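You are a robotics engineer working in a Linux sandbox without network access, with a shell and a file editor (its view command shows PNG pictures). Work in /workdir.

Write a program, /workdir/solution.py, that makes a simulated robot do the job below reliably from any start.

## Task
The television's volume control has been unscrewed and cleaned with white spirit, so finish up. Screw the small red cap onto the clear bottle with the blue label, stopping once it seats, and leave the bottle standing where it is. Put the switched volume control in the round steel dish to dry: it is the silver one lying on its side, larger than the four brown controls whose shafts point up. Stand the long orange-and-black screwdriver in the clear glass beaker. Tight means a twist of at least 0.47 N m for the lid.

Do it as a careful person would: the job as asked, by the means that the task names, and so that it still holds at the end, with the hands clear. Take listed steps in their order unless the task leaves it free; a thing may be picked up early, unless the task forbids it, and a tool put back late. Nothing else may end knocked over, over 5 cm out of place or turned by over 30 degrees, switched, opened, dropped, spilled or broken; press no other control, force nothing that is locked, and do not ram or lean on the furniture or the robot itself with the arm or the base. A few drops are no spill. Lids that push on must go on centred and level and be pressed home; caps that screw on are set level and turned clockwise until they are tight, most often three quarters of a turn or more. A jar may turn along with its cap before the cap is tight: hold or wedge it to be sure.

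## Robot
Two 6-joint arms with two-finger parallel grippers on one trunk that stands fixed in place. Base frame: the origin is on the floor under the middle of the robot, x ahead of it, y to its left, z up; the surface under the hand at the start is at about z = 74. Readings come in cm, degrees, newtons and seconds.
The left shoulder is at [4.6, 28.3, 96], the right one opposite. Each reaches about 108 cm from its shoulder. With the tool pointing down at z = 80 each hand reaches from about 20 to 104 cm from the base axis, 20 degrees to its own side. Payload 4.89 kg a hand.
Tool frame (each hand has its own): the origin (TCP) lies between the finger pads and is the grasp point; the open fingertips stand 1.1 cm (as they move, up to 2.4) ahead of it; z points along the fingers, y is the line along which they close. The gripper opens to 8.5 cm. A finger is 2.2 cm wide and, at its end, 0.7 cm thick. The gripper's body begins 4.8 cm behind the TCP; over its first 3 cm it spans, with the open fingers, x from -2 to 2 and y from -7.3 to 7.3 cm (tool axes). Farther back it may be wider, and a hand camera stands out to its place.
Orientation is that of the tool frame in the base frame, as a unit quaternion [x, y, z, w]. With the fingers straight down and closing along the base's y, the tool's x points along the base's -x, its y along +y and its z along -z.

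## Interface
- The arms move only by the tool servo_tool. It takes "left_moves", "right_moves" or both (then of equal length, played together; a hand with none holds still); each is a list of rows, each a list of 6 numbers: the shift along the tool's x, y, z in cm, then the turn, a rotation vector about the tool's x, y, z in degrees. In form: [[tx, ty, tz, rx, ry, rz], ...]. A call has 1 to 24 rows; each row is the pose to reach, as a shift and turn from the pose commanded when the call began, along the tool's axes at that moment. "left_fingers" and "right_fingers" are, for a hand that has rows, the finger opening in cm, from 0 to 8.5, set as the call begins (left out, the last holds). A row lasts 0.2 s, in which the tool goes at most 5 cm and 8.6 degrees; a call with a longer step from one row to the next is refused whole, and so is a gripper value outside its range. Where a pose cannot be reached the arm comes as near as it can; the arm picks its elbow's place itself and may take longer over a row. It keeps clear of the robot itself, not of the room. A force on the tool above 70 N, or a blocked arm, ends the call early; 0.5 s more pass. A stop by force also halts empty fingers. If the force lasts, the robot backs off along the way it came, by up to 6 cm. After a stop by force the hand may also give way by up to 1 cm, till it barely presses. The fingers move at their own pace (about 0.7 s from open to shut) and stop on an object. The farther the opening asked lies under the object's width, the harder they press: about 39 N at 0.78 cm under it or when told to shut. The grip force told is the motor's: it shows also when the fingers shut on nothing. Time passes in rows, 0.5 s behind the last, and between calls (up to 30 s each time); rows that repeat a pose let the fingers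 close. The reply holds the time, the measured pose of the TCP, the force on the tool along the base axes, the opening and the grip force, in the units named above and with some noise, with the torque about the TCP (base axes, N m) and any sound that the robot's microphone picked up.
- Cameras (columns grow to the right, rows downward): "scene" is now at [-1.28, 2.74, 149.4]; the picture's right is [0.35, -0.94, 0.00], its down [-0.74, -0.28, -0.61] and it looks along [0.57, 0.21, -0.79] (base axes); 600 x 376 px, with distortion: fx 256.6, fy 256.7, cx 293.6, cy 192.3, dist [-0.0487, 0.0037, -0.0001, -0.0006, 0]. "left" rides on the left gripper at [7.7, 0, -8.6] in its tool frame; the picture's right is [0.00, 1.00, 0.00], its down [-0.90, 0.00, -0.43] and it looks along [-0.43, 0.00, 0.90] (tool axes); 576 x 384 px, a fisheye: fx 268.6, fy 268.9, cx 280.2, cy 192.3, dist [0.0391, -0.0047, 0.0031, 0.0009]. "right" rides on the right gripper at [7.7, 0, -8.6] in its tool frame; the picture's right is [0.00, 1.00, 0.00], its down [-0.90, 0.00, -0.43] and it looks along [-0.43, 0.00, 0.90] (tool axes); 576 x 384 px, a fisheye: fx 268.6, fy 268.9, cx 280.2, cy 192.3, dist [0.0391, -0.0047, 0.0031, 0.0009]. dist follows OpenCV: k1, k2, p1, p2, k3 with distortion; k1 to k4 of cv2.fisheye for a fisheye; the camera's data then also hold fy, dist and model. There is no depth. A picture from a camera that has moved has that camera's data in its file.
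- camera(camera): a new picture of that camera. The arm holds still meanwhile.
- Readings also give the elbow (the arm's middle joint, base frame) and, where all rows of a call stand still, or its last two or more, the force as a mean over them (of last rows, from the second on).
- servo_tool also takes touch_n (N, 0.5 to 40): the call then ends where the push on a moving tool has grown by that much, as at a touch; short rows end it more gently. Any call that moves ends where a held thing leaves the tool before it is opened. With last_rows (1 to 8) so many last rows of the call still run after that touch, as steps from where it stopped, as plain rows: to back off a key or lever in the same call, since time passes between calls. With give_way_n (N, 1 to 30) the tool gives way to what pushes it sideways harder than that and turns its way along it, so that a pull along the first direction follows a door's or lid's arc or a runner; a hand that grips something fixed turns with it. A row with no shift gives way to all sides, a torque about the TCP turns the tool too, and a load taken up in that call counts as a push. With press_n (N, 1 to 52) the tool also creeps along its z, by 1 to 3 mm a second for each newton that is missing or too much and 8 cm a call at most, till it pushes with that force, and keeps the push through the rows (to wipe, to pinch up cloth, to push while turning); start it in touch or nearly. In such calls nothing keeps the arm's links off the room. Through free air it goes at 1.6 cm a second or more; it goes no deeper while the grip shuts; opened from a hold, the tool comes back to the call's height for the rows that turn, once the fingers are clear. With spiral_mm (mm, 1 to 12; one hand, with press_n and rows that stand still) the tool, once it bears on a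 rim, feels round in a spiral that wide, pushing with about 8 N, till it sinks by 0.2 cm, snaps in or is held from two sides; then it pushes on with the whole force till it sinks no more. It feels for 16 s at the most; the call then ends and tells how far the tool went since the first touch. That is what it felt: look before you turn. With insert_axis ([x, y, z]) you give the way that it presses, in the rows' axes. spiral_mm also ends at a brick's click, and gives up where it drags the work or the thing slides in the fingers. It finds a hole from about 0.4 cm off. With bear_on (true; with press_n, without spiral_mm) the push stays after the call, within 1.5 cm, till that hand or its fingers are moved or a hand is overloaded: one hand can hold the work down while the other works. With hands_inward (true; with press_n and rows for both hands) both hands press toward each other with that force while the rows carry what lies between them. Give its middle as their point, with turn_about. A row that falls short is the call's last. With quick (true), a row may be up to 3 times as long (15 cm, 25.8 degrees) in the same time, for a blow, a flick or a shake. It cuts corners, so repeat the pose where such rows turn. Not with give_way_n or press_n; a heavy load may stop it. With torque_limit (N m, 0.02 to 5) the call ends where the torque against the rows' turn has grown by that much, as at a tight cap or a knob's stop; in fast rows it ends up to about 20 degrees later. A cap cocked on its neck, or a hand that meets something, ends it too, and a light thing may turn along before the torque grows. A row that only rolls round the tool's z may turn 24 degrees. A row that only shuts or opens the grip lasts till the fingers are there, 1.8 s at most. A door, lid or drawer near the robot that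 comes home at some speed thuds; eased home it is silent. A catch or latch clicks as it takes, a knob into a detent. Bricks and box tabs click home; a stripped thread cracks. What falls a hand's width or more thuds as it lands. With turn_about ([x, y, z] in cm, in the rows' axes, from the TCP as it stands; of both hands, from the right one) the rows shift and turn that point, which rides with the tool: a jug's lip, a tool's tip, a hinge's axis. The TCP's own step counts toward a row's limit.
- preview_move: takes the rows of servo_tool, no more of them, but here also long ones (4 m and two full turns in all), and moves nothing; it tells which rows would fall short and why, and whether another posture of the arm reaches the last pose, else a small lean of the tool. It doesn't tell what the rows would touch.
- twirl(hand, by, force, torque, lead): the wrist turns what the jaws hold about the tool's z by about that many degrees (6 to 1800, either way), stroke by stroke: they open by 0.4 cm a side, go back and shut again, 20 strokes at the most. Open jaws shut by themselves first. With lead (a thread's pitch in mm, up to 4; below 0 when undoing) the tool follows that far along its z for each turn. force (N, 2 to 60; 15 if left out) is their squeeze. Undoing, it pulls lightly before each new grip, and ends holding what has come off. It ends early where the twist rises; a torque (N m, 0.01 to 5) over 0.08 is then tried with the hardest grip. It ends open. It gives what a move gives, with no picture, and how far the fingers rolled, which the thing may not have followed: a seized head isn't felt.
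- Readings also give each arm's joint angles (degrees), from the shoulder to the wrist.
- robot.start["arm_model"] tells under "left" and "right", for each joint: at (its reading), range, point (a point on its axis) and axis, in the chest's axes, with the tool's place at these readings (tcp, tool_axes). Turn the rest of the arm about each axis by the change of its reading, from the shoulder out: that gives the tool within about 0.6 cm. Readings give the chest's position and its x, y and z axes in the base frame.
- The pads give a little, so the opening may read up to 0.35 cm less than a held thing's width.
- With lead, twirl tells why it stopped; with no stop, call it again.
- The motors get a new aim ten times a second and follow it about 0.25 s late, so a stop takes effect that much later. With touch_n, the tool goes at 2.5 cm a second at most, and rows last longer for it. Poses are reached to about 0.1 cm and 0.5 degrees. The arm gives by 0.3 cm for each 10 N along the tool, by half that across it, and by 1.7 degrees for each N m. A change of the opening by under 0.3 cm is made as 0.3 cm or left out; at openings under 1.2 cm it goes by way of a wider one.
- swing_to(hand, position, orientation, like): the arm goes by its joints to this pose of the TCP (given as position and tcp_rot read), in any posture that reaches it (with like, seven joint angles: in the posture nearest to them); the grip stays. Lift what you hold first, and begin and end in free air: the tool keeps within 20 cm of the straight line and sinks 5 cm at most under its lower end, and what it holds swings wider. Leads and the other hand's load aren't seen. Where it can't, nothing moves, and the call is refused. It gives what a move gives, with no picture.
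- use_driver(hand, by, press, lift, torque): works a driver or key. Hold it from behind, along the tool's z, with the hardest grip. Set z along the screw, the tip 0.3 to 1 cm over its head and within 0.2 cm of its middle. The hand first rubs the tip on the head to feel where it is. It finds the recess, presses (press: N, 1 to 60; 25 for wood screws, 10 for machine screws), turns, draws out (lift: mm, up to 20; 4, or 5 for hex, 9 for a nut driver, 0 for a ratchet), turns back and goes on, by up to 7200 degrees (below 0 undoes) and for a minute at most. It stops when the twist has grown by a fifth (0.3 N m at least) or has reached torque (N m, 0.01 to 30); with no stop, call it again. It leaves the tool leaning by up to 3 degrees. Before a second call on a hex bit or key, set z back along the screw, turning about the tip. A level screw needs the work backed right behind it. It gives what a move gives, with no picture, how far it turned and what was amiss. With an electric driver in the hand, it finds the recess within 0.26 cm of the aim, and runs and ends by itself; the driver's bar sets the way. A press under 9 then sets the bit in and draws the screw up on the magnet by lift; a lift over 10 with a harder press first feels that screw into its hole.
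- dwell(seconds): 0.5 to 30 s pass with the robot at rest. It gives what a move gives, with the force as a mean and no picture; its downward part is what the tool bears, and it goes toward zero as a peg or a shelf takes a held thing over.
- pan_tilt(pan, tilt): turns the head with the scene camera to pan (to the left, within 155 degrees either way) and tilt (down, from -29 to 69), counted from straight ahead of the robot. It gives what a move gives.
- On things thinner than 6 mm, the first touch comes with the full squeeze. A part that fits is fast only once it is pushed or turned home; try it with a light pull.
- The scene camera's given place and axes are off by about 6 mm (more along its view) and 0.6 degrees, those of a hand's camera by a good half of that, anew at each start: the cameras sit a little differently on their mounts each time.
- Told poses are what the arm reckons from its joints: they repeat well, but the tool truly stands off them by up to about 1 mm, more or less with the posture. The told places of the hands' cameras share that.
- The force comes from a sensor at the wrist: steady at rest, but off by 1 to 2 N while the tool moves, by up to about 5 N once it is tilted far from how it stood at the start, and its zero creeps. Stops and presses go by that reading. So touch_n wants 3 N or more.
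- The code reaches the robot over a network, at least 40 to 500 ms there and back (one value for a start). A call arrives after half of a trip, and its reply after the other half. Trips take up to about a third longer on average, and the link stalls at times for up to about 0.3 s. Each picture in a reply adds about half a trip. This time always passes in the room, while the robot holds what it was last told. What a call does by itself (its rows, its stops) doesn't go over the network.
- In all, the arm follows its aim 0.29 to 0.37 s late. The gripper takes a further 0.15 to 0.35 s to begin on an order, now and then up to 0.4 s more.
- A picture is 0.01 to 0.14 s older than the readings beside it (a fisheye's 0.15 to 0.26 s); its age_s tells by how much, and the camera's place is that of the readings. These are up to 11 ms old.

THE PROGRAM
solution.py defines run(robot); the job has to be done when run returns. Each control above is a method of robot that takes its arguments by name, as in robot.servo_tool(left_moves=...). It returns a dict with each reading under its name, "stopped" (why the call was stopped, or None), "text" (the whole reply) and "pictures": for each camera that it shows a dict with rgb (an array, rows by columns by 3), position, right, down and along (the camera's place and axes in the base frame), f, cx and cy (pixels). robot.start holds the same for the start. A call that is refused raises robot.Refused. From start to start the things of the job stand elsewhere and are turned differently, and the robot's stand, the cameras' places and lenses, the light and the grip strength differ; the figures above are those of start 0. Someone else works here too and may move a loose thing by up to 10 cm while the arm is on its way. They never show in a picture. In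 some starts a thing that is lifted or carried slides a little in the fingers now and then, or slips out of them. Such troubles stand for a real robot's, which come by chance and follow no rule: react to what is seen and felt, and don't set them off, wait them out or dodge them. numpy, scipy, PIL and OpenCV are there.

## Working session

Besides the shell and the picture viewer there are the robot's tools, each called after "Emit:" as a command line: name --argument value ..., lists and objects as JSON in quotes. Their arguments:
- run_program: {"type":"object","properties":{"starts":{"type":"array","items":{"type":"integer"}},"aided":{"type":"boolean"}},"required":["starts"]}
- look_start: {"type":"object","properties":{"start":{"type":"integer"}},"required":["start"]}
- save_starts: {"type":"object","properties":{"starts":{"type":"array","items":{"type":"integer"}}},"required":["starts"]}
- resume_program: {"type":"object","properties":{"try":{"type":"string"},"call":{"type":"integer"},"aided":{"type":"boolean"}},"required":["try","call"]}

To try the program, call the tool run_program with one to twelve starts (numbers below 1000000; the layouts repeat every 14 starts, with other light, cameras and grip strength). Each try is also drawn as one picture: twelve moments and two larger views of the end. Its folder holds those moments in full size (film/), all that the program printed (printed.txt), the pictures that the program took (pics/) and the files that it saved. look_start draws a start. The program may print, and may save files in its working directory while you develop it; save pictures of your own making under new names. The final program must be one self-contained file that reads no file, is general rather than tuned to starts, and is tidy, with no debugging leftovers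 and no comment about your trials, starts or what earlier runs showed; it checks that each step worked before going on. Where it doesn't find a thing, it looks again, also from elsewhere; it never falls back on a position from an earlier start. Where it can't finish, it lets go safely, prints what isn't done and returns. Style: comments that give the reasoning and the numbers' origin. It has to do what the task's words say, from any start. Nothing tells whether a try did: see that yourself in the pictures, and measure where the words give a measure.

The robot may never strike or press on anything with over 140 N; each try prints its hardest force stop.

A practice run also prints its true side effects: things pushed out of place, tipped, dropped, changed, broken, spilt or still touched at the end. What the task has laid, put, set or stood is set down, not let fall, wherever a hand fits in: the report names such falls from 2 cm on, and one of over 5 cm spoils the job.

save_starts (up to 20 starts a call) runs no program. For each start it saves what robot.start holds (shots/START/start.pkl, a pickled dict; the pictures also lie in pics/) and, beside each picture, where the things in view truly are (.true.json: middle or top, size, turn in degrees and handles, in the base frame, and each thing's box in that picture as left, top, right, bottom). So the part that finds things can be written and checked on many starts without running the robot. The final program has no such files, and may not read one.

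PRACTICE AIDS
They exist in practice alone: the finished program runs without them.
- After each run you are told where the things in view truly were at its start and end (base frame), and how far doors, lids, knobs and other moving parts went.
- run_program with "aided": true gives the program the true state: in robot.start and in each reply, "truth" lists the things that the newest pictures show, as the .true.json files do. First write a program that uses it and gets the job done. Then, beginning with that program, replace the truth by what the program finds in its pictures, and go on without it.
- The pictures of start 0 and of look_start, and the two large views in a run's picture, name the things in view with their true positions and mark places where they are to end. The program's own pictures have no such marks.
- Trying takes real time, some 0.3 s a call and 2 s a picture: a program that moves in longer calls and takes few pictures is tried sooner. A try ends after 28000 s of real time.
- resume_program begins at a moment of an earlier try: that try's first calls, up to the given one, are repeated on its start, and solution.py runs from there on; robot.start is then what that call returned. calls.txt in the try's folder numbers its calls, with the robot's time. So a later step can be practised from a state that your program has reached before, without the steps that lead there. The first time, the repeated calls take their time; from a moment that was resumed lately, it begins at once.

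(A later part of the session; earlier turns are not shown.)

```bash
cd /workdir/dev; ls -la; cat build.sh; wc -l p_*.py
```

```text
total 552
drwxr-xr-x  2 agent agent  4096 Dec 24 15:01 .
drwxr-xr-x 10 agent agent  4096 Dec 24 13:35 ..
-rw-r--r--  1 agent agent  3850 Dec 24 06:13 base.py
-rwxr-xr-x  1 agent agent   377 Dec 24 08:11 build.sh
-rw-r--r--  1 agent agent  4344 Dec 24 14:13 d_log.py
-rw-r--r--  1 agent agent  8545 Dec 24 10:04 e1.py
-rw-r--r--  1 agent agent   829 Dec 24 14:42 e10.py
-rw-r--r--  1 agent agent 18005 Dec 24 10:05 e2.py
-rw-r--r--  1 agent agent  1113 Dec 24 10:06 e3.py
-rw-r--r--  1 agent agent  5597 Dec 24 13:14 e4.py
-rw-r--r--  1 agent agent  5202 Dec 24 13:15 e5.py
-rw-r--r--  1 agent agent   667 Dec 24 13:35 e6.py
-rw-r--r--  1 agent agent  9738 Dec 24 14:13 e7.py
-rw-r--r--  1 agent agent   614 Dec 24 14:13 e8.py
-rw-r--r--  1 agent agent   645 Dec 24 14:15 e9.py
-rw-r--r--  1 agent agent   366 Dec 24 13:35 ends.py
-rw-r--r--  1 agent agent  1722 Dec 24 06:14 explore.py
-rw-r--r--  1 agent agent   457 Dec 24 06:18 explore2.py
-rw-r--r--  1 agent agent  3453 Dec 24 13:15 ld.py
-rw-r--r--  1 agent agent  5604 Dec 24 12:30 mc.py
-rw-r--r--  1 agent agent   732 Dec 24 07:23 mont.py
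-rw-r--r--  1 agent agent 13354 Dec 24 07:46 old_find.py
-rw-r--r--  1 agent agent 11299 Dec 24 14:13 p_arm.py
-rw-r--r--  1 agent agent 15832 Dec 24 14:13 p_find.py
-rw-r--r--  1 agent agent  6960 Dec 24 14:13 p_head.py
-rw-r--r--  1 agent agent 39037 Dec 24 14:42 p_job.py
-rw-r--r--  1 agent agent  8936 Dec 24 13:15 p_plan.py
-rw-r--r--  1 agent agent 10381 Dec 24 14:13 p_view.py
-rw-r--r--  1 agent agent   111 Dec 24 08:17 rep.py
-rwxr-xr-x  1 agent agent   703 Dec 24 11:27 sm.sh
-rw-r--r--  1 agent agent  1159 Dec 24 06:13 t1.py
-rw-r--r--  1 agent agent   169 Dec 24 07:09 t10.py
-rw-r--r--  1 agent agent   958 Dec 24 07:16 t11.py
-rw-r--r--  1 agent agent   305 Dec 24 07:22 t12.py
-rw-r--r--  1 agent agent   833 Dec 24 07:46 t13.py
-rw-r--r--  1 agent agent   731 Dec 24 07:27 t14.py
-rw-r--r--  1 agent agent   132 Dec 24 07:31 t15.py
-rw-r--r--  1 agent agent  1006 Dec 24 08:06 t16.py
-rw-r--r--  1 agent agent  1230 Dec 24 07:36 t17.py
-rw-r--r--  1 agent agent   638 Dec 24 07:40 t18.py
-rw-r--r--  1 agent agent  1264 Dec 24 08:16 t19.py
-rw-r--r--  1 agent agent  1315 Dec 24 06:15 t2.py
-rw-r--r--  1 agent agent   825 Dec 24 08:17 t20.py
-rw-r--r--  1 agent agent   275 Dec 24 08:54 t21.py
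-rw-r--r--  1 agent agent   292 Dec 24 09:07 t22.py
-rw-r--r--  1 agent agent  1457 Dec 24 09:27 t23.py
-rw-r--r--  1 agent agent   681 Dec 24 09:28 t24.py
-rw-r--r--  1 agent agent  1882 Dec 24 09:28 t25.py
-rw-r--r--  1 agent agent   534 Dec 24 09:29 t26.py
-rw-r--r--  1 agent agent   574 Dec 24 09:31 t27.py
-rw-r--r--  1 agent agent  3318 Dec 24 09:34 t28.py
-rw-r--r--  1 agent agent   531 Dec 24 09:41 t29.py
-rw-r--r--  1 agent agent   339 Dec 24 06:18 t3.py
-rw-r--r--  1 agent agent   634 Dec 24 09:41 t30.py
-rw-r--r--  1 agent agent   606 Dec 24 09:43 t31.py
-rw-r--r--  1 agent agent  1008 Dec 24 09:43 t32.py
-rw-r--r--  1 agent agent   863 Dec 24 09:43 t33.py
-rw-r--r--  1 agent agent   730 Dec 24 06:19 t4.py
-rw-r--r--  1 agent agent  1062 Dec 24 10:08 t40.py
-rw-r--r--  1 agent agent   643 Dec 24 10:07 t41.py
-rw-r--r--  1 agent agent  1323 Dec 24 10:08 t42.py
-rw-r--r--  1 agent agent  1108 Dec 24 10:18 t43.py
-rw-r--r--  1 agent agent   526 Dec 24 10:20 t44.py
-rw-r--r--  1 agent agent   737 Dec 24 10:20 t45.py
-rw-r--r--  1 agent agent   667 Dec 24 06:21 t5.py
-rw-r--r--  1 agent agent   225 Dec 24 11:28 t50.py
-rw-r--r--  1 agent agent   614 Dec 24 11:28 t51.py
-rw-r--r--  1 agent agent   140 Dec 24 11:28 t52.py
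-rw-r--r--  1 agent agent   705 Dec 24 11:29 t53.py
-rw-r--r--  1 agent agent   804 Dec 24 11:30 t54.py
-rw-r--r--  1 agent agent   632 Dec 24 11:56 t55.py
-rw-r--r--  1 agent agent   266 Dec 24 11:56 t56.py
-rw-r--r--  1 agent agent   201 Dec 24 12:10 t57.py
-rw-r--r--  1 agent agent   484 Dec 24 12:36 t58.py
-rw-r--r--  1 agent agent   555 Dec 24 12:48 t59.py
-rw-r--r--  1 agent agent  1512 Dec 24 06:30 t6.py
-rw-r--r--  1 agent agent   389 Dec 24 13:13 t60.py
-rw-r--r--  1 agent agent   712 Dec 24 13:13 t61.py
-rw-r--r--  1 agent agent   153 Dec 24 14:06 t62.py
-rw-r--r--  1 agent agent  1489 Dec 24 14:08 t63.py
-rw-r--r--  1 agent agent   357 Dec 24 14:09 t64.py
-rw-r--r--  1 agent agent  1587 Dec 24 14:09 t65.py
-rw-r--r--  1 agent agent   544 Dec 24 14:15 t66.py
-rw-r--r--  1 agent agent   297 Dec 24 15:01 t67.py
-rw-r--r--  1 agent agent   996 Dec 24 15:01 t68.py
-rw-r--r--  1 agent agent   590 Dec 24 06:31 t7.py
-rw-r--r--  1 agent agent   973 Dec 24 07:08 t8.py
-rw-r--r--  1 agent agent  2556 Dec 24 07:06 t9.py
-rw-r--r--  1 agent agent  1633 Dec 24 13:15 unused.py
-rw-r--r--  1 agent agent 10755 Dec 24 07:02 x_all.py
-rw-r--r--  1 agent agent  2782 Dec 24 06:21 x_cap.py
-rw-r--r--  1 agent agent  1461 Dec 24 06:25 x_cap2.py
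-rw-r--r--  1 agent agent  1618 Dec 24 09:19 x_drop.py
-rw-r--r--  1 agent agent  1460 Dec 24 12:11 x_fall.py
-rw-r--r--  1 agent agent   969 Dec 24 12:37 x_force.py
-rw-r--r--  1 agent agent  2722 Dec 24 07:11 x_g.py
-rw-r--r--  1 agent agent   431 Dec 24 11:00 x_r.py
-rw-r--r--  1 agent agent   428 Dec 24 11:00 x_res.py
-rw-r--r--  1 agent agent   866 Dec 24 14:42 x_res2.py
-rw-r--r--  1 agent agent  1582 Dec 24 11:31 x_skew.py
-rw-r--r--  1 agent agent   418 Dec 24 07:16 x_t.py
-rw-r--r--  1 agent agent  1435 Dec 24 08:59 x_turn.py
#!/bin/bash
cd /workdir/dev
if [ "$1" = dev ]; then cat p_head.py p_arm.py p_view.py p_find.py p_plan.py p_job.py d_log.py $2 > ../solution.py
else cat p_head.py p_arm.py p_view.py p_find.py p_plan.py p_job.py | grep -v '^ *LOG\.append' > ../solution.py; fi
python -m pyflakes ../solution.py 2>/dev/null || python -c "import ast;ast.parse(open('/workdir/solution.py').read())"
  248 p_arm.py
  297 p_find.py
  144 p_head.py
  742 p_job.py
  171 p_plan.py
  217 p_view.py
 1819 total
```

```bash
cd /workdir/dev; ./build.sh; python unused.py; grep -c LOG ../solution.py; awk 'length>120' ../solution.py; wc ../solution.py; sed -n 1,400p ../solution.py
```

```text
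def unused run
undefined set()
0
 1799 11409 90985 ../solution.py
"""Caps the white spirit bottle, lays the volume control in the dish and stands the screwdriver in the beaker.

Both hand cameras survey the bench. The things are found by colour and outline, and what is left over is
clutter to keep clear of. Each thing is looked at again just before it is gripped or something is set
down on it, since it may have been moved. Each step is checked by touch or by a picture; after a trouble
the hands put back what they hold, the bench is surveyed anew and the step is begun again.
"""
from collections import namedtuple
from copy import copy
from functools import cached_property
from itertools import product

import cv2
import numpy as np
from scipy import ndimage
from scipy.optimize import least_squares
from scipy.spatial.distance import cdist
from scipy.spatial.transform import Rotation

# Lengths are in cm, angles in degrees, places in the base frame.
TABLE = 74.0
UP = np.array([0.0, 0.0, 1.0])

# The sizes of the things, as measured in close pictures. The ring is the red seal left on the bottle's neck.
CAP_RADIUS, CAP_HEIGHT = 1.72, 2.2
BOTTLE_RADIUS, BOTTLE_TOP = 3.8, TABLE + 24.3
RING_RADIUS, RING = 1.75, TABLE + 22.2
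DISH_RADIUS, DISH_TOP = 7.3, TABLE + 4.2
BEAKER_RADIUS, BEAKER_TOP = 3.45, TABLE + 9.3
# The screwdriver's length from the middle of its handle to its tip, and its slope when it lies on both.
DRIVER_TIP, DRIVER_SLOPE = 15.9, 4.3
# Heights measured by touch: the mouth of the seated cap, and the floors inside dish and beaker.
CAP_SEAT, DISH_FLOOR, BEAKER_FLOOR = TABLE + 22.5, TABLE + 1.4, TABLE + 0.3

# A hand stops this high over its goal to look: that is above the beaker, and shows the whole screwdriver.
HOVER = 10.5
# The fingers open this much wider than a thing, which leaves 1 cm a side for errors.
SLACK = 2.2
# An opening under this holds nothing; the screwdriver's 0.6 cm shaft may read 0.35 cm less than it is.
SHUT = 0.2
# The leaning hand swings round the bottle in strokes of this angle, which keeps it off the other hand.
STROKE = 70
# The twist aimed at (N m): the 0.47 asked for, and a margin for the sensor's noise and shifting zero.
TIGHT = 0.62
# Poses of the hands from which their cameras together see all of the bench that is within reach.
SURVEY = {"right": [(54, -28, 104, 0, -22), (68, -44, 108, 0, 0), (68, -12, 108, 0, 0), (90, -22, 108, 5, 10)],
          "left": [(56, 16, 104, 0, -22), (63, 29, 108, 0, 0), (80, 4, 108, -10, 0), (94, 20, 106, -10, 15)]}


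class Trouble(Exception):
    """A step did not work out; the text says what was seen or felt."""


def unit(v):
    v = np.asarray(v, float)
    return v / np.maximum(np.linalg.norm(v, axis=-1, keepdims=True), 1e-9)


def level(heading):
    """The level unit vector with this heading."""
    a = np.radians(heading)
    return np.stack([np.cos(a), np.sin(a), np.zeros_like(a)], -1)


def bearing(v):
    return np.degrees(np.arctan2(v[..., 1], v[..., 0]))


def wrap(angle):
    return (angle + 180.0) % 360.0 - 180.0


def at_height(place, z):
    return np.array([place[0], place[1], z])


def apart(a, b):
    """Level distance between two places."""
    return float(np.hypot(a[0] - b[0], a[1] - b[1]))


# ---------------------------------------------------------------- the things
# A thing's state is [x, y, z, yaw, pitch]: its middle and the direction of its own x axis.
# Its shape is a list of convex parts, each a cloud of points; sizes are from close pictures.

def lathe(profile, y=0.0):
    """A part that is round about the x axis, from its (x, radius) pairs."""
    return np.array([(x, y + r * c, r * s) for x, r in profile for c, s, _ in level(np.arange(0, 360, 12))])


# The cap's x runs from its mouth to its top.
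CAP = [lathe([(-1.1, CAP_RADIUS), (0.85, CAP_RADIUS), (1.1, 1.5)])]
# The control's x runs along its shaft: two cans, bush and shaft, and beside them switch box and lug board.
CONTROL = [lathe([(-0.15, 1.2), (1.2, 1.2)], 0.6), lathe([(-1.55, 1.0), (-0.15, 1.0)], 0.6),
           lathe([(1.2, 0.42), (2.0, 0.42)], 0.6), lathe([(2.0, 0.32), (3.85, 0.32)], 0.6),
           np.array(list(product((-2.0, -0.1), (-0.95, -0.05), (-1.15, 0.75)))),
           np.array(list(product((0.85, 1.15), (-1.05, 0.25), (-0.9, 0.9))))]
# The lugs are too thin to show in an outline, but the fingers meet them.
LUGS = np.array([(-1.0, -1.8, 0), (1.0, -1.8, 0)])
# It lies on its flat side; after a fall it may lie upside down, on its back or on its round side.
# For each: its pitch, the height of its middle, how it is tipped besides (a rotation vector in its
# own frame), and the change of pitch that sets it right (from the round side: onto its back).
Rest = namedtuple("Rest", "pitch height tipped turn")
RESTS = [Rest(0, 1.2, (0, 0, 0), 0), Rest(174, 1.1, (-16, 0, 0), -174),
         Rest(90, 1.95, (0, 0, 13), -90), Rest(0, 1.8, (-90, 0, 0), 90)]
# The screwdriver's x runs from the middle of its handle to its tip.
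SCREWDRIVER = [lathe([(-4.6, 0.5), (-4.35, 1.1), (-3.8, 1.5), (-3, 1.63), (0, 1.6), (1.5, 1.52),
                      (2.5, 1.38), (3.4, 1.15)]),
               lathe([(3.4, 1.13), (4.9, 1.3), (5.4, 1.13), (5.8, 0.55)]),
               lathe([(5.8, 0.3), (10.5, 0.3), (15.2, 0.3), (DRIVER_TIP, 0.12)])]
SHAPES = {"cap": CAP, "control": CONTROL + [LUGS], "screwdriver": SCREWDRIVER}
# Dish and bottle, with x upward from their tops and 0.4 cm to spare: they may hide a thing at their foot.
SOLIDS = {"dish": lathe([(TABLE - DISH_TOP, 6.6), (0, DISH_RADIUS + 0.5)]),
          "bottle": lathe([(TABLE - BOTTLE_TOP, BOTTLE_RADIUS + 0.4), (-9, BOTTLE_RADIUS + 0.4)])}
# Balls [x, y, z, radius] that cover the things that get carried.
BALLS = {"cap": np.array([(0, 0, 0, 1.9)]), "control": np.array([(-0.3, 0, 0, 2.1), (2.8, 0.6, 0, 1.1)]),
         "screwdriver": np.array([(x, 0, 0, 1.7) for x in np.arange(-3, 4.6, 1.5)]
                                 + [(x, 0, 0, 0.6) for x in np.arange(6.5, DRIVER_TIP)])}
NO_LOAD = np.zeros((0, 4))


def placed(points, state):
    """Points of a thing's own frame in the base frame."""
    pitch, side = np.radians(state[4]), level(state[3] + 90)
    along = level(state[3]) * np.cos(pitch) + UP * np.sin(pitch)
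    return state[:3] + np.asarray(points, float) @ np.array([along, side, np.cross(along, side)])


def resting(name, place, yaw, pitch):
    """The state of a thing that rests on this place."""
    state = np.array([*place[:3], yaw, pitch], float)
    return raised(state, place[2] - placed(np.vstack(SHAPES[name]), state)[:, 2].min())


def span(name, state, place, heading):
    """From where to where, to the left of this place, a thing lies between fingers with this heading."""
    points = placed(np.vstack(SHAPES[name]), state) - place[:3]
    side = points[np.abs(points @ level(heading)) < 3] @ level(heading + 90)
    return np.array([side.min(), side.max()])


def width(name, state, grip):
    """How far apart the pads stop on a thing."""
    return np.ptp(span(name, state, grip, grip[3]))


# ---------------------------------------------------------------- the arms
# A pose is [x, y, z, heading, lean]. The fingers always close along a level
# line; they point down at lean 0 and swing up toward the heading as it grows.

def pose_at(place, heading, lean):
    return np.array([*place, heading, lean], float)


def tool_axes(pose):
    """The tool's x, y and z as columns, for one pose or an array of them."""
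    pose = np.asarray(pose, float)
    ahead, side = level(pose[..., 3]), level(pose[..., 3] + 90)
    lean = np.radians(pose[..., 4])[..., None]
    z = ahead * np.sin(lean) - UP * np.cos(lean)
    return np.stack([np.cross(side, z), side, z], -1)


def shifted(pose, by):
    return pose + np.array([*by, 0.0, 0.0])


def raised(pose, by):
    return shifted(pose, by * UP)


def backed(pose, distance):
    """The pose drawn back along its fingers."""
    return shifted(pose, -distance * tool_axes(pose)[:, 2])


def swung(pose, about, angle):
    """The pose turned anticlockwise about the upright line through a place."""
    arm = Rotation.from_rotvec(angle * UP, degrees=True).apply(pose[:3] - about[:3])
    return pose_at(about[:3] + arm, pose[3] + angle, pose[4])


def between(waypoints, step, turn=7.0):
    """The waypoints joined by straight rows, without the first pose."""
    rows = []
    for a, b in zip(waypoints[:-1], waypoints[1:]):
        d = b - a
        n = int(np.ceil(max(np.linalg.norm(d[:3]) / step, np.hypot(*d[3:]) / turn, 1)))
        rows += [a + d * (i + 1) / n for i in range(n)]
    return np.array(rows)


def fingertip(gap):
    """How far the tips stand ahead of the TCP: 1.1 cm open, 2.4 cm shut."""
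    return np.interp(gap, [0, 2, 3.5, 5, 6.5, 7.5, 8.5], [2.4, 2.4, 2.3, 2.1, 1.8, 1.5, 1.1])


def hand_balls(gap):
    """Balls [x, y, z, radius] in the tool frame that cover the hand and its camera:
    the fingers by their given sizes, the rest as the other hand's camera shows it."""
    tip, y = fingertip(gap), gap / 2
    balls = [(0, 0, -7, 2.6), (0, 0, -12, 4.2), (0, 0, -16, 4.2), (0, 0, -20, 4.2),
             (0, 0, -24, 4.6), (0, 0, -27.5, 4.4), (8.2, 0, -9.6, 2.1), (5.3, 0, -11, 1.6),
             (-4.6, 0, -9.9, 2.4)]
    for s in (1, -1):
        balls += [(x, s * (y + 0.4), tip - z, 0.55) for x in (-0.65, 0.65) for z in (0.5, 1.7, 2.9)]
        balls += [(0, s * (y + 1.4), tip - 4.8, 1.7), (0, s * (4.4 + 0.15 * gap), tip - 8.7, 2.0),
                  (0, s * 3.0, -7.5, 2.2)]
    return np.array(balls, float)


class Held:
    """A thing in the fingers: its state at one pose of the hand, from which the others follow."""

    def __init__(self, name, state, pose):
        self.name, self.state, self.pose, self.source = name, state, pose, pose

    @property
    def aligned(self):
        """1 if the thing's x points along the hand's heading, -1 if against it."""
        return np.cos(np.radians(self.state[3] - self.pose[3]))

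    def local(self, points):
        """Points of the thing's own frame in the tool frame."""
        return (placed(points, self.state) - self.pose[:3]) @ tool_axes(self.pose)

    @property
    def balls(self):
        return np.column_stack([self.local(BALLS[self.name][:, :3]), BALLS[self.name][:, 3]])

    def state_at(self, pose):
        heading, lean = (pose - self.pose)[3:]
        middle = pose[:3] + tool_axes(pose) @ self.local([0, 0, 0])
        return np.array([*middle, self.state[3] + heading, self.state[4] + self.aligned * lean])

    def pose_for(self, x, place, heading, pitch):
        """The hand's pose that gives the thing this pitch and puts the point x of its axis at that place."""
        pose = pose_at(place[:3], heading, self.pose[4] + np.sign(self.aligned) * (pitch - self.state[4]))
        return shifted(pose, -tool_axes(pose) @ self.local([x, 0, 0]))


class Arm:
    """One arm: where it is, what it can reach, and its moves."""

    def __init__(self, job, side):
        self.job, self.side = job, side
        # Its load, the correction of its camera's mount, and the pose by which it leaves a tight place.
        self.held = self.mount = self.way_out = None
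        # The lengths of its links follow from the given joint axes.
        start = job.robot.start
        model = start["arm_model"][side]
        chest = np.array(start["chest axes"])
        self.base, _, _, elbow, wrist, on_link, _ = model["point"] @ chest + start["chest position"]
        across, along = model["axis"][1] @ chest, model["tool_axes"][2] @ chest
        tcp = model["tcp"] @ chest + start["chest position"]
        self.hand = (tcp - on_link) @ along
        centre = tcp - self.hand * along

        def flat(v):
            return np.linalg.norm(v - across * (v @ across))

        self.upper, self.fore = flat(elbow - self.base), flat(wrist - elbow)
        self.link, self.offset = flat(centre - wrist), (centre - self.base) @ across
        # Parked high over the bench's front edge, it leaves the other arm room.
        self.home = pose_at((45, np.sign(self.base[1]) * 32, TABLE + 38), 0, 0)

    @property
    def other(self):
        return self.job.left if self is self.job.right else self.job.right

    def read(self, name):
        return np.array(self.job.reading[f"{self.side}_{name}"], float)

    @property
    def gap(self):
        return float(self.read("finger_gap"))

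    @property
    def load(self):
        return self.held.balls if self.held else NO_LOAD

    @property
    def frame(self):
        return self.read("position"), Rotation.from_quat(self.read("tcp_rot")).as_matrix()

    @property
    def pose(self):
        place, axes = self.frame
        heading = bearing(axes[:, 1]) - 90
        lean = np.degrees(np.arctan2(axes[:, 2] @ level(heading), -axes[2, 2]))
        return self.unwound(pose_at(place, heading, lean))

    def facing(self, place):
        """The heading of the arm's plane when its wrist is over this place."""
        d = np.asarray(place)[..., :2] - self.base[:2]
        reach = np.maximum(np.linalg.norm(d, axis=-1), 20)
        return bearing(d) - np.degrees(np.arcsin(self.offset / reach))

    def unwound(self, pose):
        """The same pose with the heading that the last joint reaches without a full turn."""
        middle = self.facing(pose[:3] - self.hand * tool_axes(pose)[:, 2])
        return pose_at(pose[:3], middle + wrap(pose[3] - middle), pose[4])

    def solve(self, poses, gap, load):
        """Closed-form posture (elbow up) for each pose: whether it is comfortably
        within reach, and balls that cover load, hand, wrist and forearm."""
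        poses = np.atleast_2d(poses)
        axes = tool_axes(poses)
        x, z = axes[..., 0], axes[..., 2]
        centre = poses[:, :3] - self.hand * z
        plane = self.facing(centre)
        ahead, across = level(plane), level(plane + 90)
        link = unit(np.cross(z, across))
        wrist = centre - self.link * link - self.offset * across
        out, up = ((wrist - self.base) * ahead).sum(1), wrist[:, 2] - self.base[2]
        cos_bend = (out ** 2 + up ** 2 - self.upper ** 2 - self.fore ** 2) / (2 * self.upper * self.fore)
        bend = np.arccos(np.clip(cos_bend, -1, 1))
        rise = np.arctan2(up, out) + np.arctan2(self.fore * np.sin(bend),
                                                self.upper + self.fore * np.cos(bend))
        elbow = self.base + self.upper * (ahead * np.cos(rise)[:, None] + UP * np.sin(rise)[:, None])
        roll = np.degrees(np.arccos(np.clip(-(x * link).sum(1), -1, 1)))
        # Stay off the stretched and the folded elbow, the wrist's singularity
        # and the last joint's stop at 175 degrees.
        good = ((bend > np.radians(12)) & (bend < np.radians(150)) & (roll < 168)
                & (np.abs((z * across).sum(1)) < 0.9))
        local = np.vstack([hand_balls(gap), load])
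        links = ([(centre - t * self.link * link, 4.6) for t in (0.5, 1.0, 1.15)]
                 + [(wrist + t * self.offset * across, 4.8) for t in (0.5, 0.0, -0.2)]
                 + [(wrist + t * (elbow - wrist), 5.0) for t in np.linspace(0.15, 1, 6)])
        places = np.concatenate([poses[:, None, :3] + np.einsum("nij,kj->nki", axes, local[:, :3]),
                                 np.stack([place for place, _ in links], 1)], 1)
        return good, places, np.append(local[:, 3], [radius for _, radius in links])

    def send(self, rows, fingers=None, **options):
        """One servo call; the rows are relative to the tool."""
        if fingers is not None:
            options[f"{self.side}_fingers"] = float(np.clip(fingers, 0, 8.5))
        options[f"{self.side}_moves"] = np.round(rows, 3).tolist()
        self.job.reading = self.job.robot.servo_tool(**options)
        return self.job.reading["stopped"]

    def follow(self, poses, **options):
        """Goes through the poses. Tells whether a touch or twist that was asked for ended
        the move; any other stop, and a thing lost from the fingers, is a trouble."""
        for first in range(0, len(poses), 24):
            part = np.array(poses[first:first + 24])
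            place, axes = self.frame
            turns = Rotation.from_matrix(axes.T @ tool_axes(part)).as_rotvec(degrees=True)
            stopped = self.send(np.hstack([(part[:, :3] - place) @ axes, turns]), **options)
            asked = bool(stopped) and "asked" in stopped
            if stopped and not asked:
                # Fingers that have just lost their load take a moment to shut.
                self.job.reading = self.job.robot.dwell(seconds=1)
            if self.held and self.gap < SHUT:
                raise Trouble(f"the {self.held.name} slipped out of the fingers")
            if asked:
                return True
            if stopped:
                raise Trouble(f"the {self.side} arm stopped: {stopped}")
            if np.linalg.norm(self.frame[0] - part[-1, :3]) > 2:
                raise Trouble(f"the {self.side} arm fell short of its goal")
        return False

    def line(self, goal, step=1.5, **options):
        return self.follow(between([self.pose, self.unwound(goal)], step), **options)

    def align(self, goal):
        """A straight move, corrected till the hand is within half a millimetre."""
        for _ in range(3):
            self.line(goal)
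            if np.linalg.norm(self.pose[:3] - goal[:3]) < 0.05:
                break

    def enter(self, goal, step=1.0, touch_n=6):
        """Goes in among the things, feeling its way, and notes the way back. Tells whether it touched."""
        self.way_out = self.pose if self.way_out is None else self.way_out
        return self.line(goal, step, touch_n=touch_n)

    def leave(self):
        if self.way_out is not None:
            goal, self.way_out = self.way_out, None
            self.line(goal)

    def fingers(self, gap):
        # Four rows and the 0.5 s behind them cover the fingers' delay and travel.
        self.send(np.zeros((4, 6)), fingers=gap)

    def picture(self):
        # A picture is up to 0.26 s older than its readings, so the hand rests first.
        self.job.reading = self.job.robot.dwell(seconds=0.5)
        picture = self.job.robot.camera(camera=self.side)["pictures"][self.side]
        return View(picture, self.frame, self.gap, np.zeros(6) if self.mount is None else self.mount)


# ---------------------------------------------------------------- pictures

class View:
    """A hand camera's picture. `mount` corrects the told place and axes of the
    camera: a shift (cm) and a turn (degrees), both along the camera's own axes."""
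```

```bash
cd /workdir/dev; sed -n 905,1080p ../solution.py
```

```text
        return [(x, y, BOTTLE_RADIUS, TABLE + 17), (x, y, 2.9, TABLE + 20), (x, y, 1.9, BOTTLE_TOP + 0.6)]
    if name == "dish":
        return [(*(state[:2] + DISH_RADIUS * level(a)[:2]), 0.7, DISH_TOP) for a in range(0, 360, 12)]
    if name == "beaker":
        return [(x, y, BEAKER_RADIUS + 0.5, BEAKER_TOP + 0.2)]
    return [(x, y, radius, z + 0.8 * radius)
            for (x, y, z), radius in zip(placed(BALLS[name][:, :3], state), BALLS[name][:, 3])]


def covered(points, places, margin):
    """Which points lie within the margin of where these things stand."""
    inside = np.zeros(points.shape[:-1], bool)
    for name, state in places.items():
        for x, y, radius, _ in [(*state[:2], DISH_RADIUS + 1, 0)] if name == "dish" else posts_of(name, state):
            inside |= np.linalg.norm(points[..., :2] - (x, y), axis=-1) < radius + margin
    return inside


class Bench:
    """The bench's edges, the walls beside it and the heights of the clutter on it."""

    def __init__(self, views):
        self.sheet = sheet = Sheet((85, -5), (50, 70), 0.5)
        # The edges are where the light top meets the dark floor.
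        light, = sheet.means(views, TABLE, "light")
        xs, ys = sheet.xy[:, 0, 0], sheet.xy[0, :, 1]
        rise = ndimage.gaussian_filter1d(light[:, np.abs(ys) < 30].mean(1), 1.5, order=1)
        self.front = xs[np.argmax(rise * (xs < 70))]
        rise = ndimage.gaussian_filter1d(np.median(light[np.abs(xs - self.front - 15) < 14], axis=0), 1.5, order=1)
        self.left = ys[(rise < -0.06) & (ys > 20)].max(initial=35)
        # A spot is empty at some height if any picture shows bare bench through it.
        levels = np.arange(0, 14.1, 0.5)
        empty = np.array([sheet.most(views, TABLE + z, "bare") > 0.5 for z in levels])
        self.height = np.where(empty.any(0), levels[empty.argmax(0)], levels[-1]) * self.holds(sheet.xy, 1.5)
        self.free = None

    def holds(self, points, margin=0.0):
        return (points[..., 0] > self.front + margin) & (points[..., 1] < self.left - margin)

    def leave_out(self, places):
        """Takes the job's things out of the clutter: they may be moved, and are tracked one by one."""
        taken = (self.height > 0) & ~covered(self.sheet.xy, places, 1.0)
        # Small parts lie flat: nothing is taken to be higher than it is wide.
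        width = ndimage.maximum_filter(ndimage.distance_transform_edt(taken), 5)
        self.height = np.minimum(self.height, width) * taken
        self.free = ndimage.distance_transform_edt(np.arange(0, 22, 0.5) >= self.height[..., None], 0.5)

    def distance(self, points):
        """From each point to the nearest clutter or wall."""
        index = np.moveaxis((points - (*self.sheet.low, TABLE)) / 0.5, -1, 0)
        x, y, z = np.moveaxis(points, -1, 0)
        clutter = ndimage.map_coordinates(self.free, index, order=1, mode="nearest") + np.maximum(z - TABLE - 22, 0)
        # The bench stands in a niche: the wall on its left begins 21 cm behind
        # its front edge, 6 cm beside it, and the back wall is 77 cm behind that edge.
        side = np.hypot(np.maximum(self.front + 21 - x, 0), np.maximum(self.left + 6 - y, 0))
        return np.minimum(clutter, np.minimum(side, self.front + 77 - x))


class Room:
    """What one arm has to keep clear of: bench, clutter, the things (but those `without`)
    and the other arm, as it stands or at each of `other_poses`."""

    def __init__(self, arm, without=(), gap=None, load=None, other_poses=None):
        job, other = arm.job, arm.other
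        self.arm, self.bench = arm, job.bench
        self.gap, self.load = arm.gap if gap is None else gap, arm.load if load is None else load
        self.posts = np.reshape([post for name, state in job.places.items() if name not in without
                                 for post in posts_of(name, state)], (-1, 4))
        _, balls, radii = other.solve(other.pose if other_poses is None else other_poses, other.gap, other.load)
        self.other, self.other_radii = balls.reshape(-1, 3), np.tile(radii, len(balls))

    def clearance(self, poses):
        """The least free distance at each pose; minus infinity if it is out of reach."""
        good, balls, radii = self.arm.solve(poses, self.gap, self.load)
        free = np.full(len(good), -np.inf)
        if not good.any():
            return free
        balls = balls[good]
        # The fingers, the smallest balls, come down to the bench on purpose.
        off = np.where(radii > 0.55, balls[..., 2] - TABLE, np.inf)
        if len(self.posts):
            out = np.linalg.norm(balls[..., None, :2] - self.posts[:, :2], axis=-1) - self.posts[:, 2]
            over = balls[..., None, 2] - self.posts[:, 3]
            away = np.hypot(np.maximum(out, 0), np.maximum(over, 0)) + np.minimum(np.maximum(out, over), 0)
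            off = np.minimum(off, away.min(2))
        if self.bench:
            off = np.minimum(off, self.bench.distance(balls))
        away = cdist(balls.reshape(-1, 3), self.other) - self.other_radii
        free[good] = (np.minimum(off, away.min(1).reshape(off.shape)) - radii).min(1)
        return free

    def along(self, waypoints):
        """The least clearance on straight lines through the waypoints."""
        waypoints = [self.arm.unwound(pose) for pose in waypoints]
        return self.clearance(np.vstack([waypoints[:1], between(waypoints, 1.5, 5.0)])).min()

    def detours(self, pose, asides):
        """Waypoints above a pose, drawn in toward the shoulder and shifted sideways."""
        inward = bearing(self.arm.base - pose[:3])
        return [self.arm.unwound(shifted(pose, up * UP + back * level(inward) + aside * level(inward + 90)))
                for up, back, aside in product((0, 7, 14, 22, 30), (0, 10, 22), asides)
                if pose[2] + up < max(TABLE + 42, pose[2] + 8)]

    def cost(self, a, b, margin):
        """The length of a straight move, more if it is risky; infinite if it does not keep the margin."""
        rows = between([a, b], 2.5, 6.0)
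        free = self.clearance(rows)
        if free.min() < margin:
            return np.inf
        # Close shaves cost extra, since a loose thing may have been shifted meanwhile,
        # and so does carrying a thing where it would fall to the floor.
        extra = 0.4 * np.mean(np.maximum(7 - free, 0) ** 2)
        if self.arm.held:
            extra += 10 * np.mean(~self.bench.holds(rows, 8))
        return (np.linalg.norm(b[:3] - a[:3]) + 0.1 * np.hypot(*(b - a)[3:])) * (1 + extra)

    def route(self, start, goal):
        """A short way with plenty of room, by two waypoints; None if there is none.
        Wider detours, and then narrower margins, are tried only when they are needed."""
        here, there = self.clearance(np.array([start, goal]))
        if there < -0.6:
            return None
        for asides, margin in (((0,), 1.5), ((0, 12, -12), 1.5), ((0, 12, -12), 0.3)):
            margin = min(margin, there - 0.2, here - 0.2 if here > -np.inf else 0.0)
            firsts = [(self.cost(start, a, margin), a) for a in self.detours(start, asides) + [self.arm.home]]
            lasts = [(self.cost(b, goal, margin), b) for b in self.detours(goal, asides)]
            best, way = np.inf, None
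            for ends, a, b in sorted(((ca + cb, a, b) for ca, a in firsts for cb, b in lasts),
                                     key=lambda option: option[0]):
                if ends + np.linalg.norm(b[:3] - a[:3]) < best:
                    total = ends + self.cost(a, b, margin)
                    if total < best:
                        best, way = total, [start, a, b, goal]
            if way:
                return way
        return None


def best_of(options, clearance):
    """The best of the (drawback, plan) options: the one with the most clearance, counted up to 2.5 cm, less
    its drawback. The balls and the clutter map are a little oversize, so an overlap of 0.3 cm may still do."""
    best, chosen = -np.inf, None
    for drawback, plan in sorted(options, key=lambda option: option[0]):
        if 2.5 - drawback <= best:
            break
        free = clearance(plan)
        worth = min(free, 2.5) + 3 * min(free - 0.5, 0) - drawback
        if free > -0.3 and worth > best:
            best, chosen = worth, plan
    return chosen


def needed(plan, what):
    """A plan that the job cannot go on without."""
    if plan is None:
        raise Trouble(f"there is no room to {what}")
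    return plan


def choose(options, clearance, what):
    return needed(best_of(options, clearance), what)


# ---------------------------------------------------------------- the job

def on_cap(foot, heading, lean):
    """The pose that grips an upright cap with the fingertips just short of its lower edge."""
    return pose_at(foot[:3] + 2.75 * UP - 0.3 * level(heading), heading, lean)


class Job:
    def __init__(self, robot):
        self.robot, self.reading = robot, robot.start
        self.left, self.right = Arm(self, "left"), Arm(self, "right")
        # `places` has the last known state of each thing that is not in a hand.
        self.bench, self.places, self.done = None, {}, set()
```

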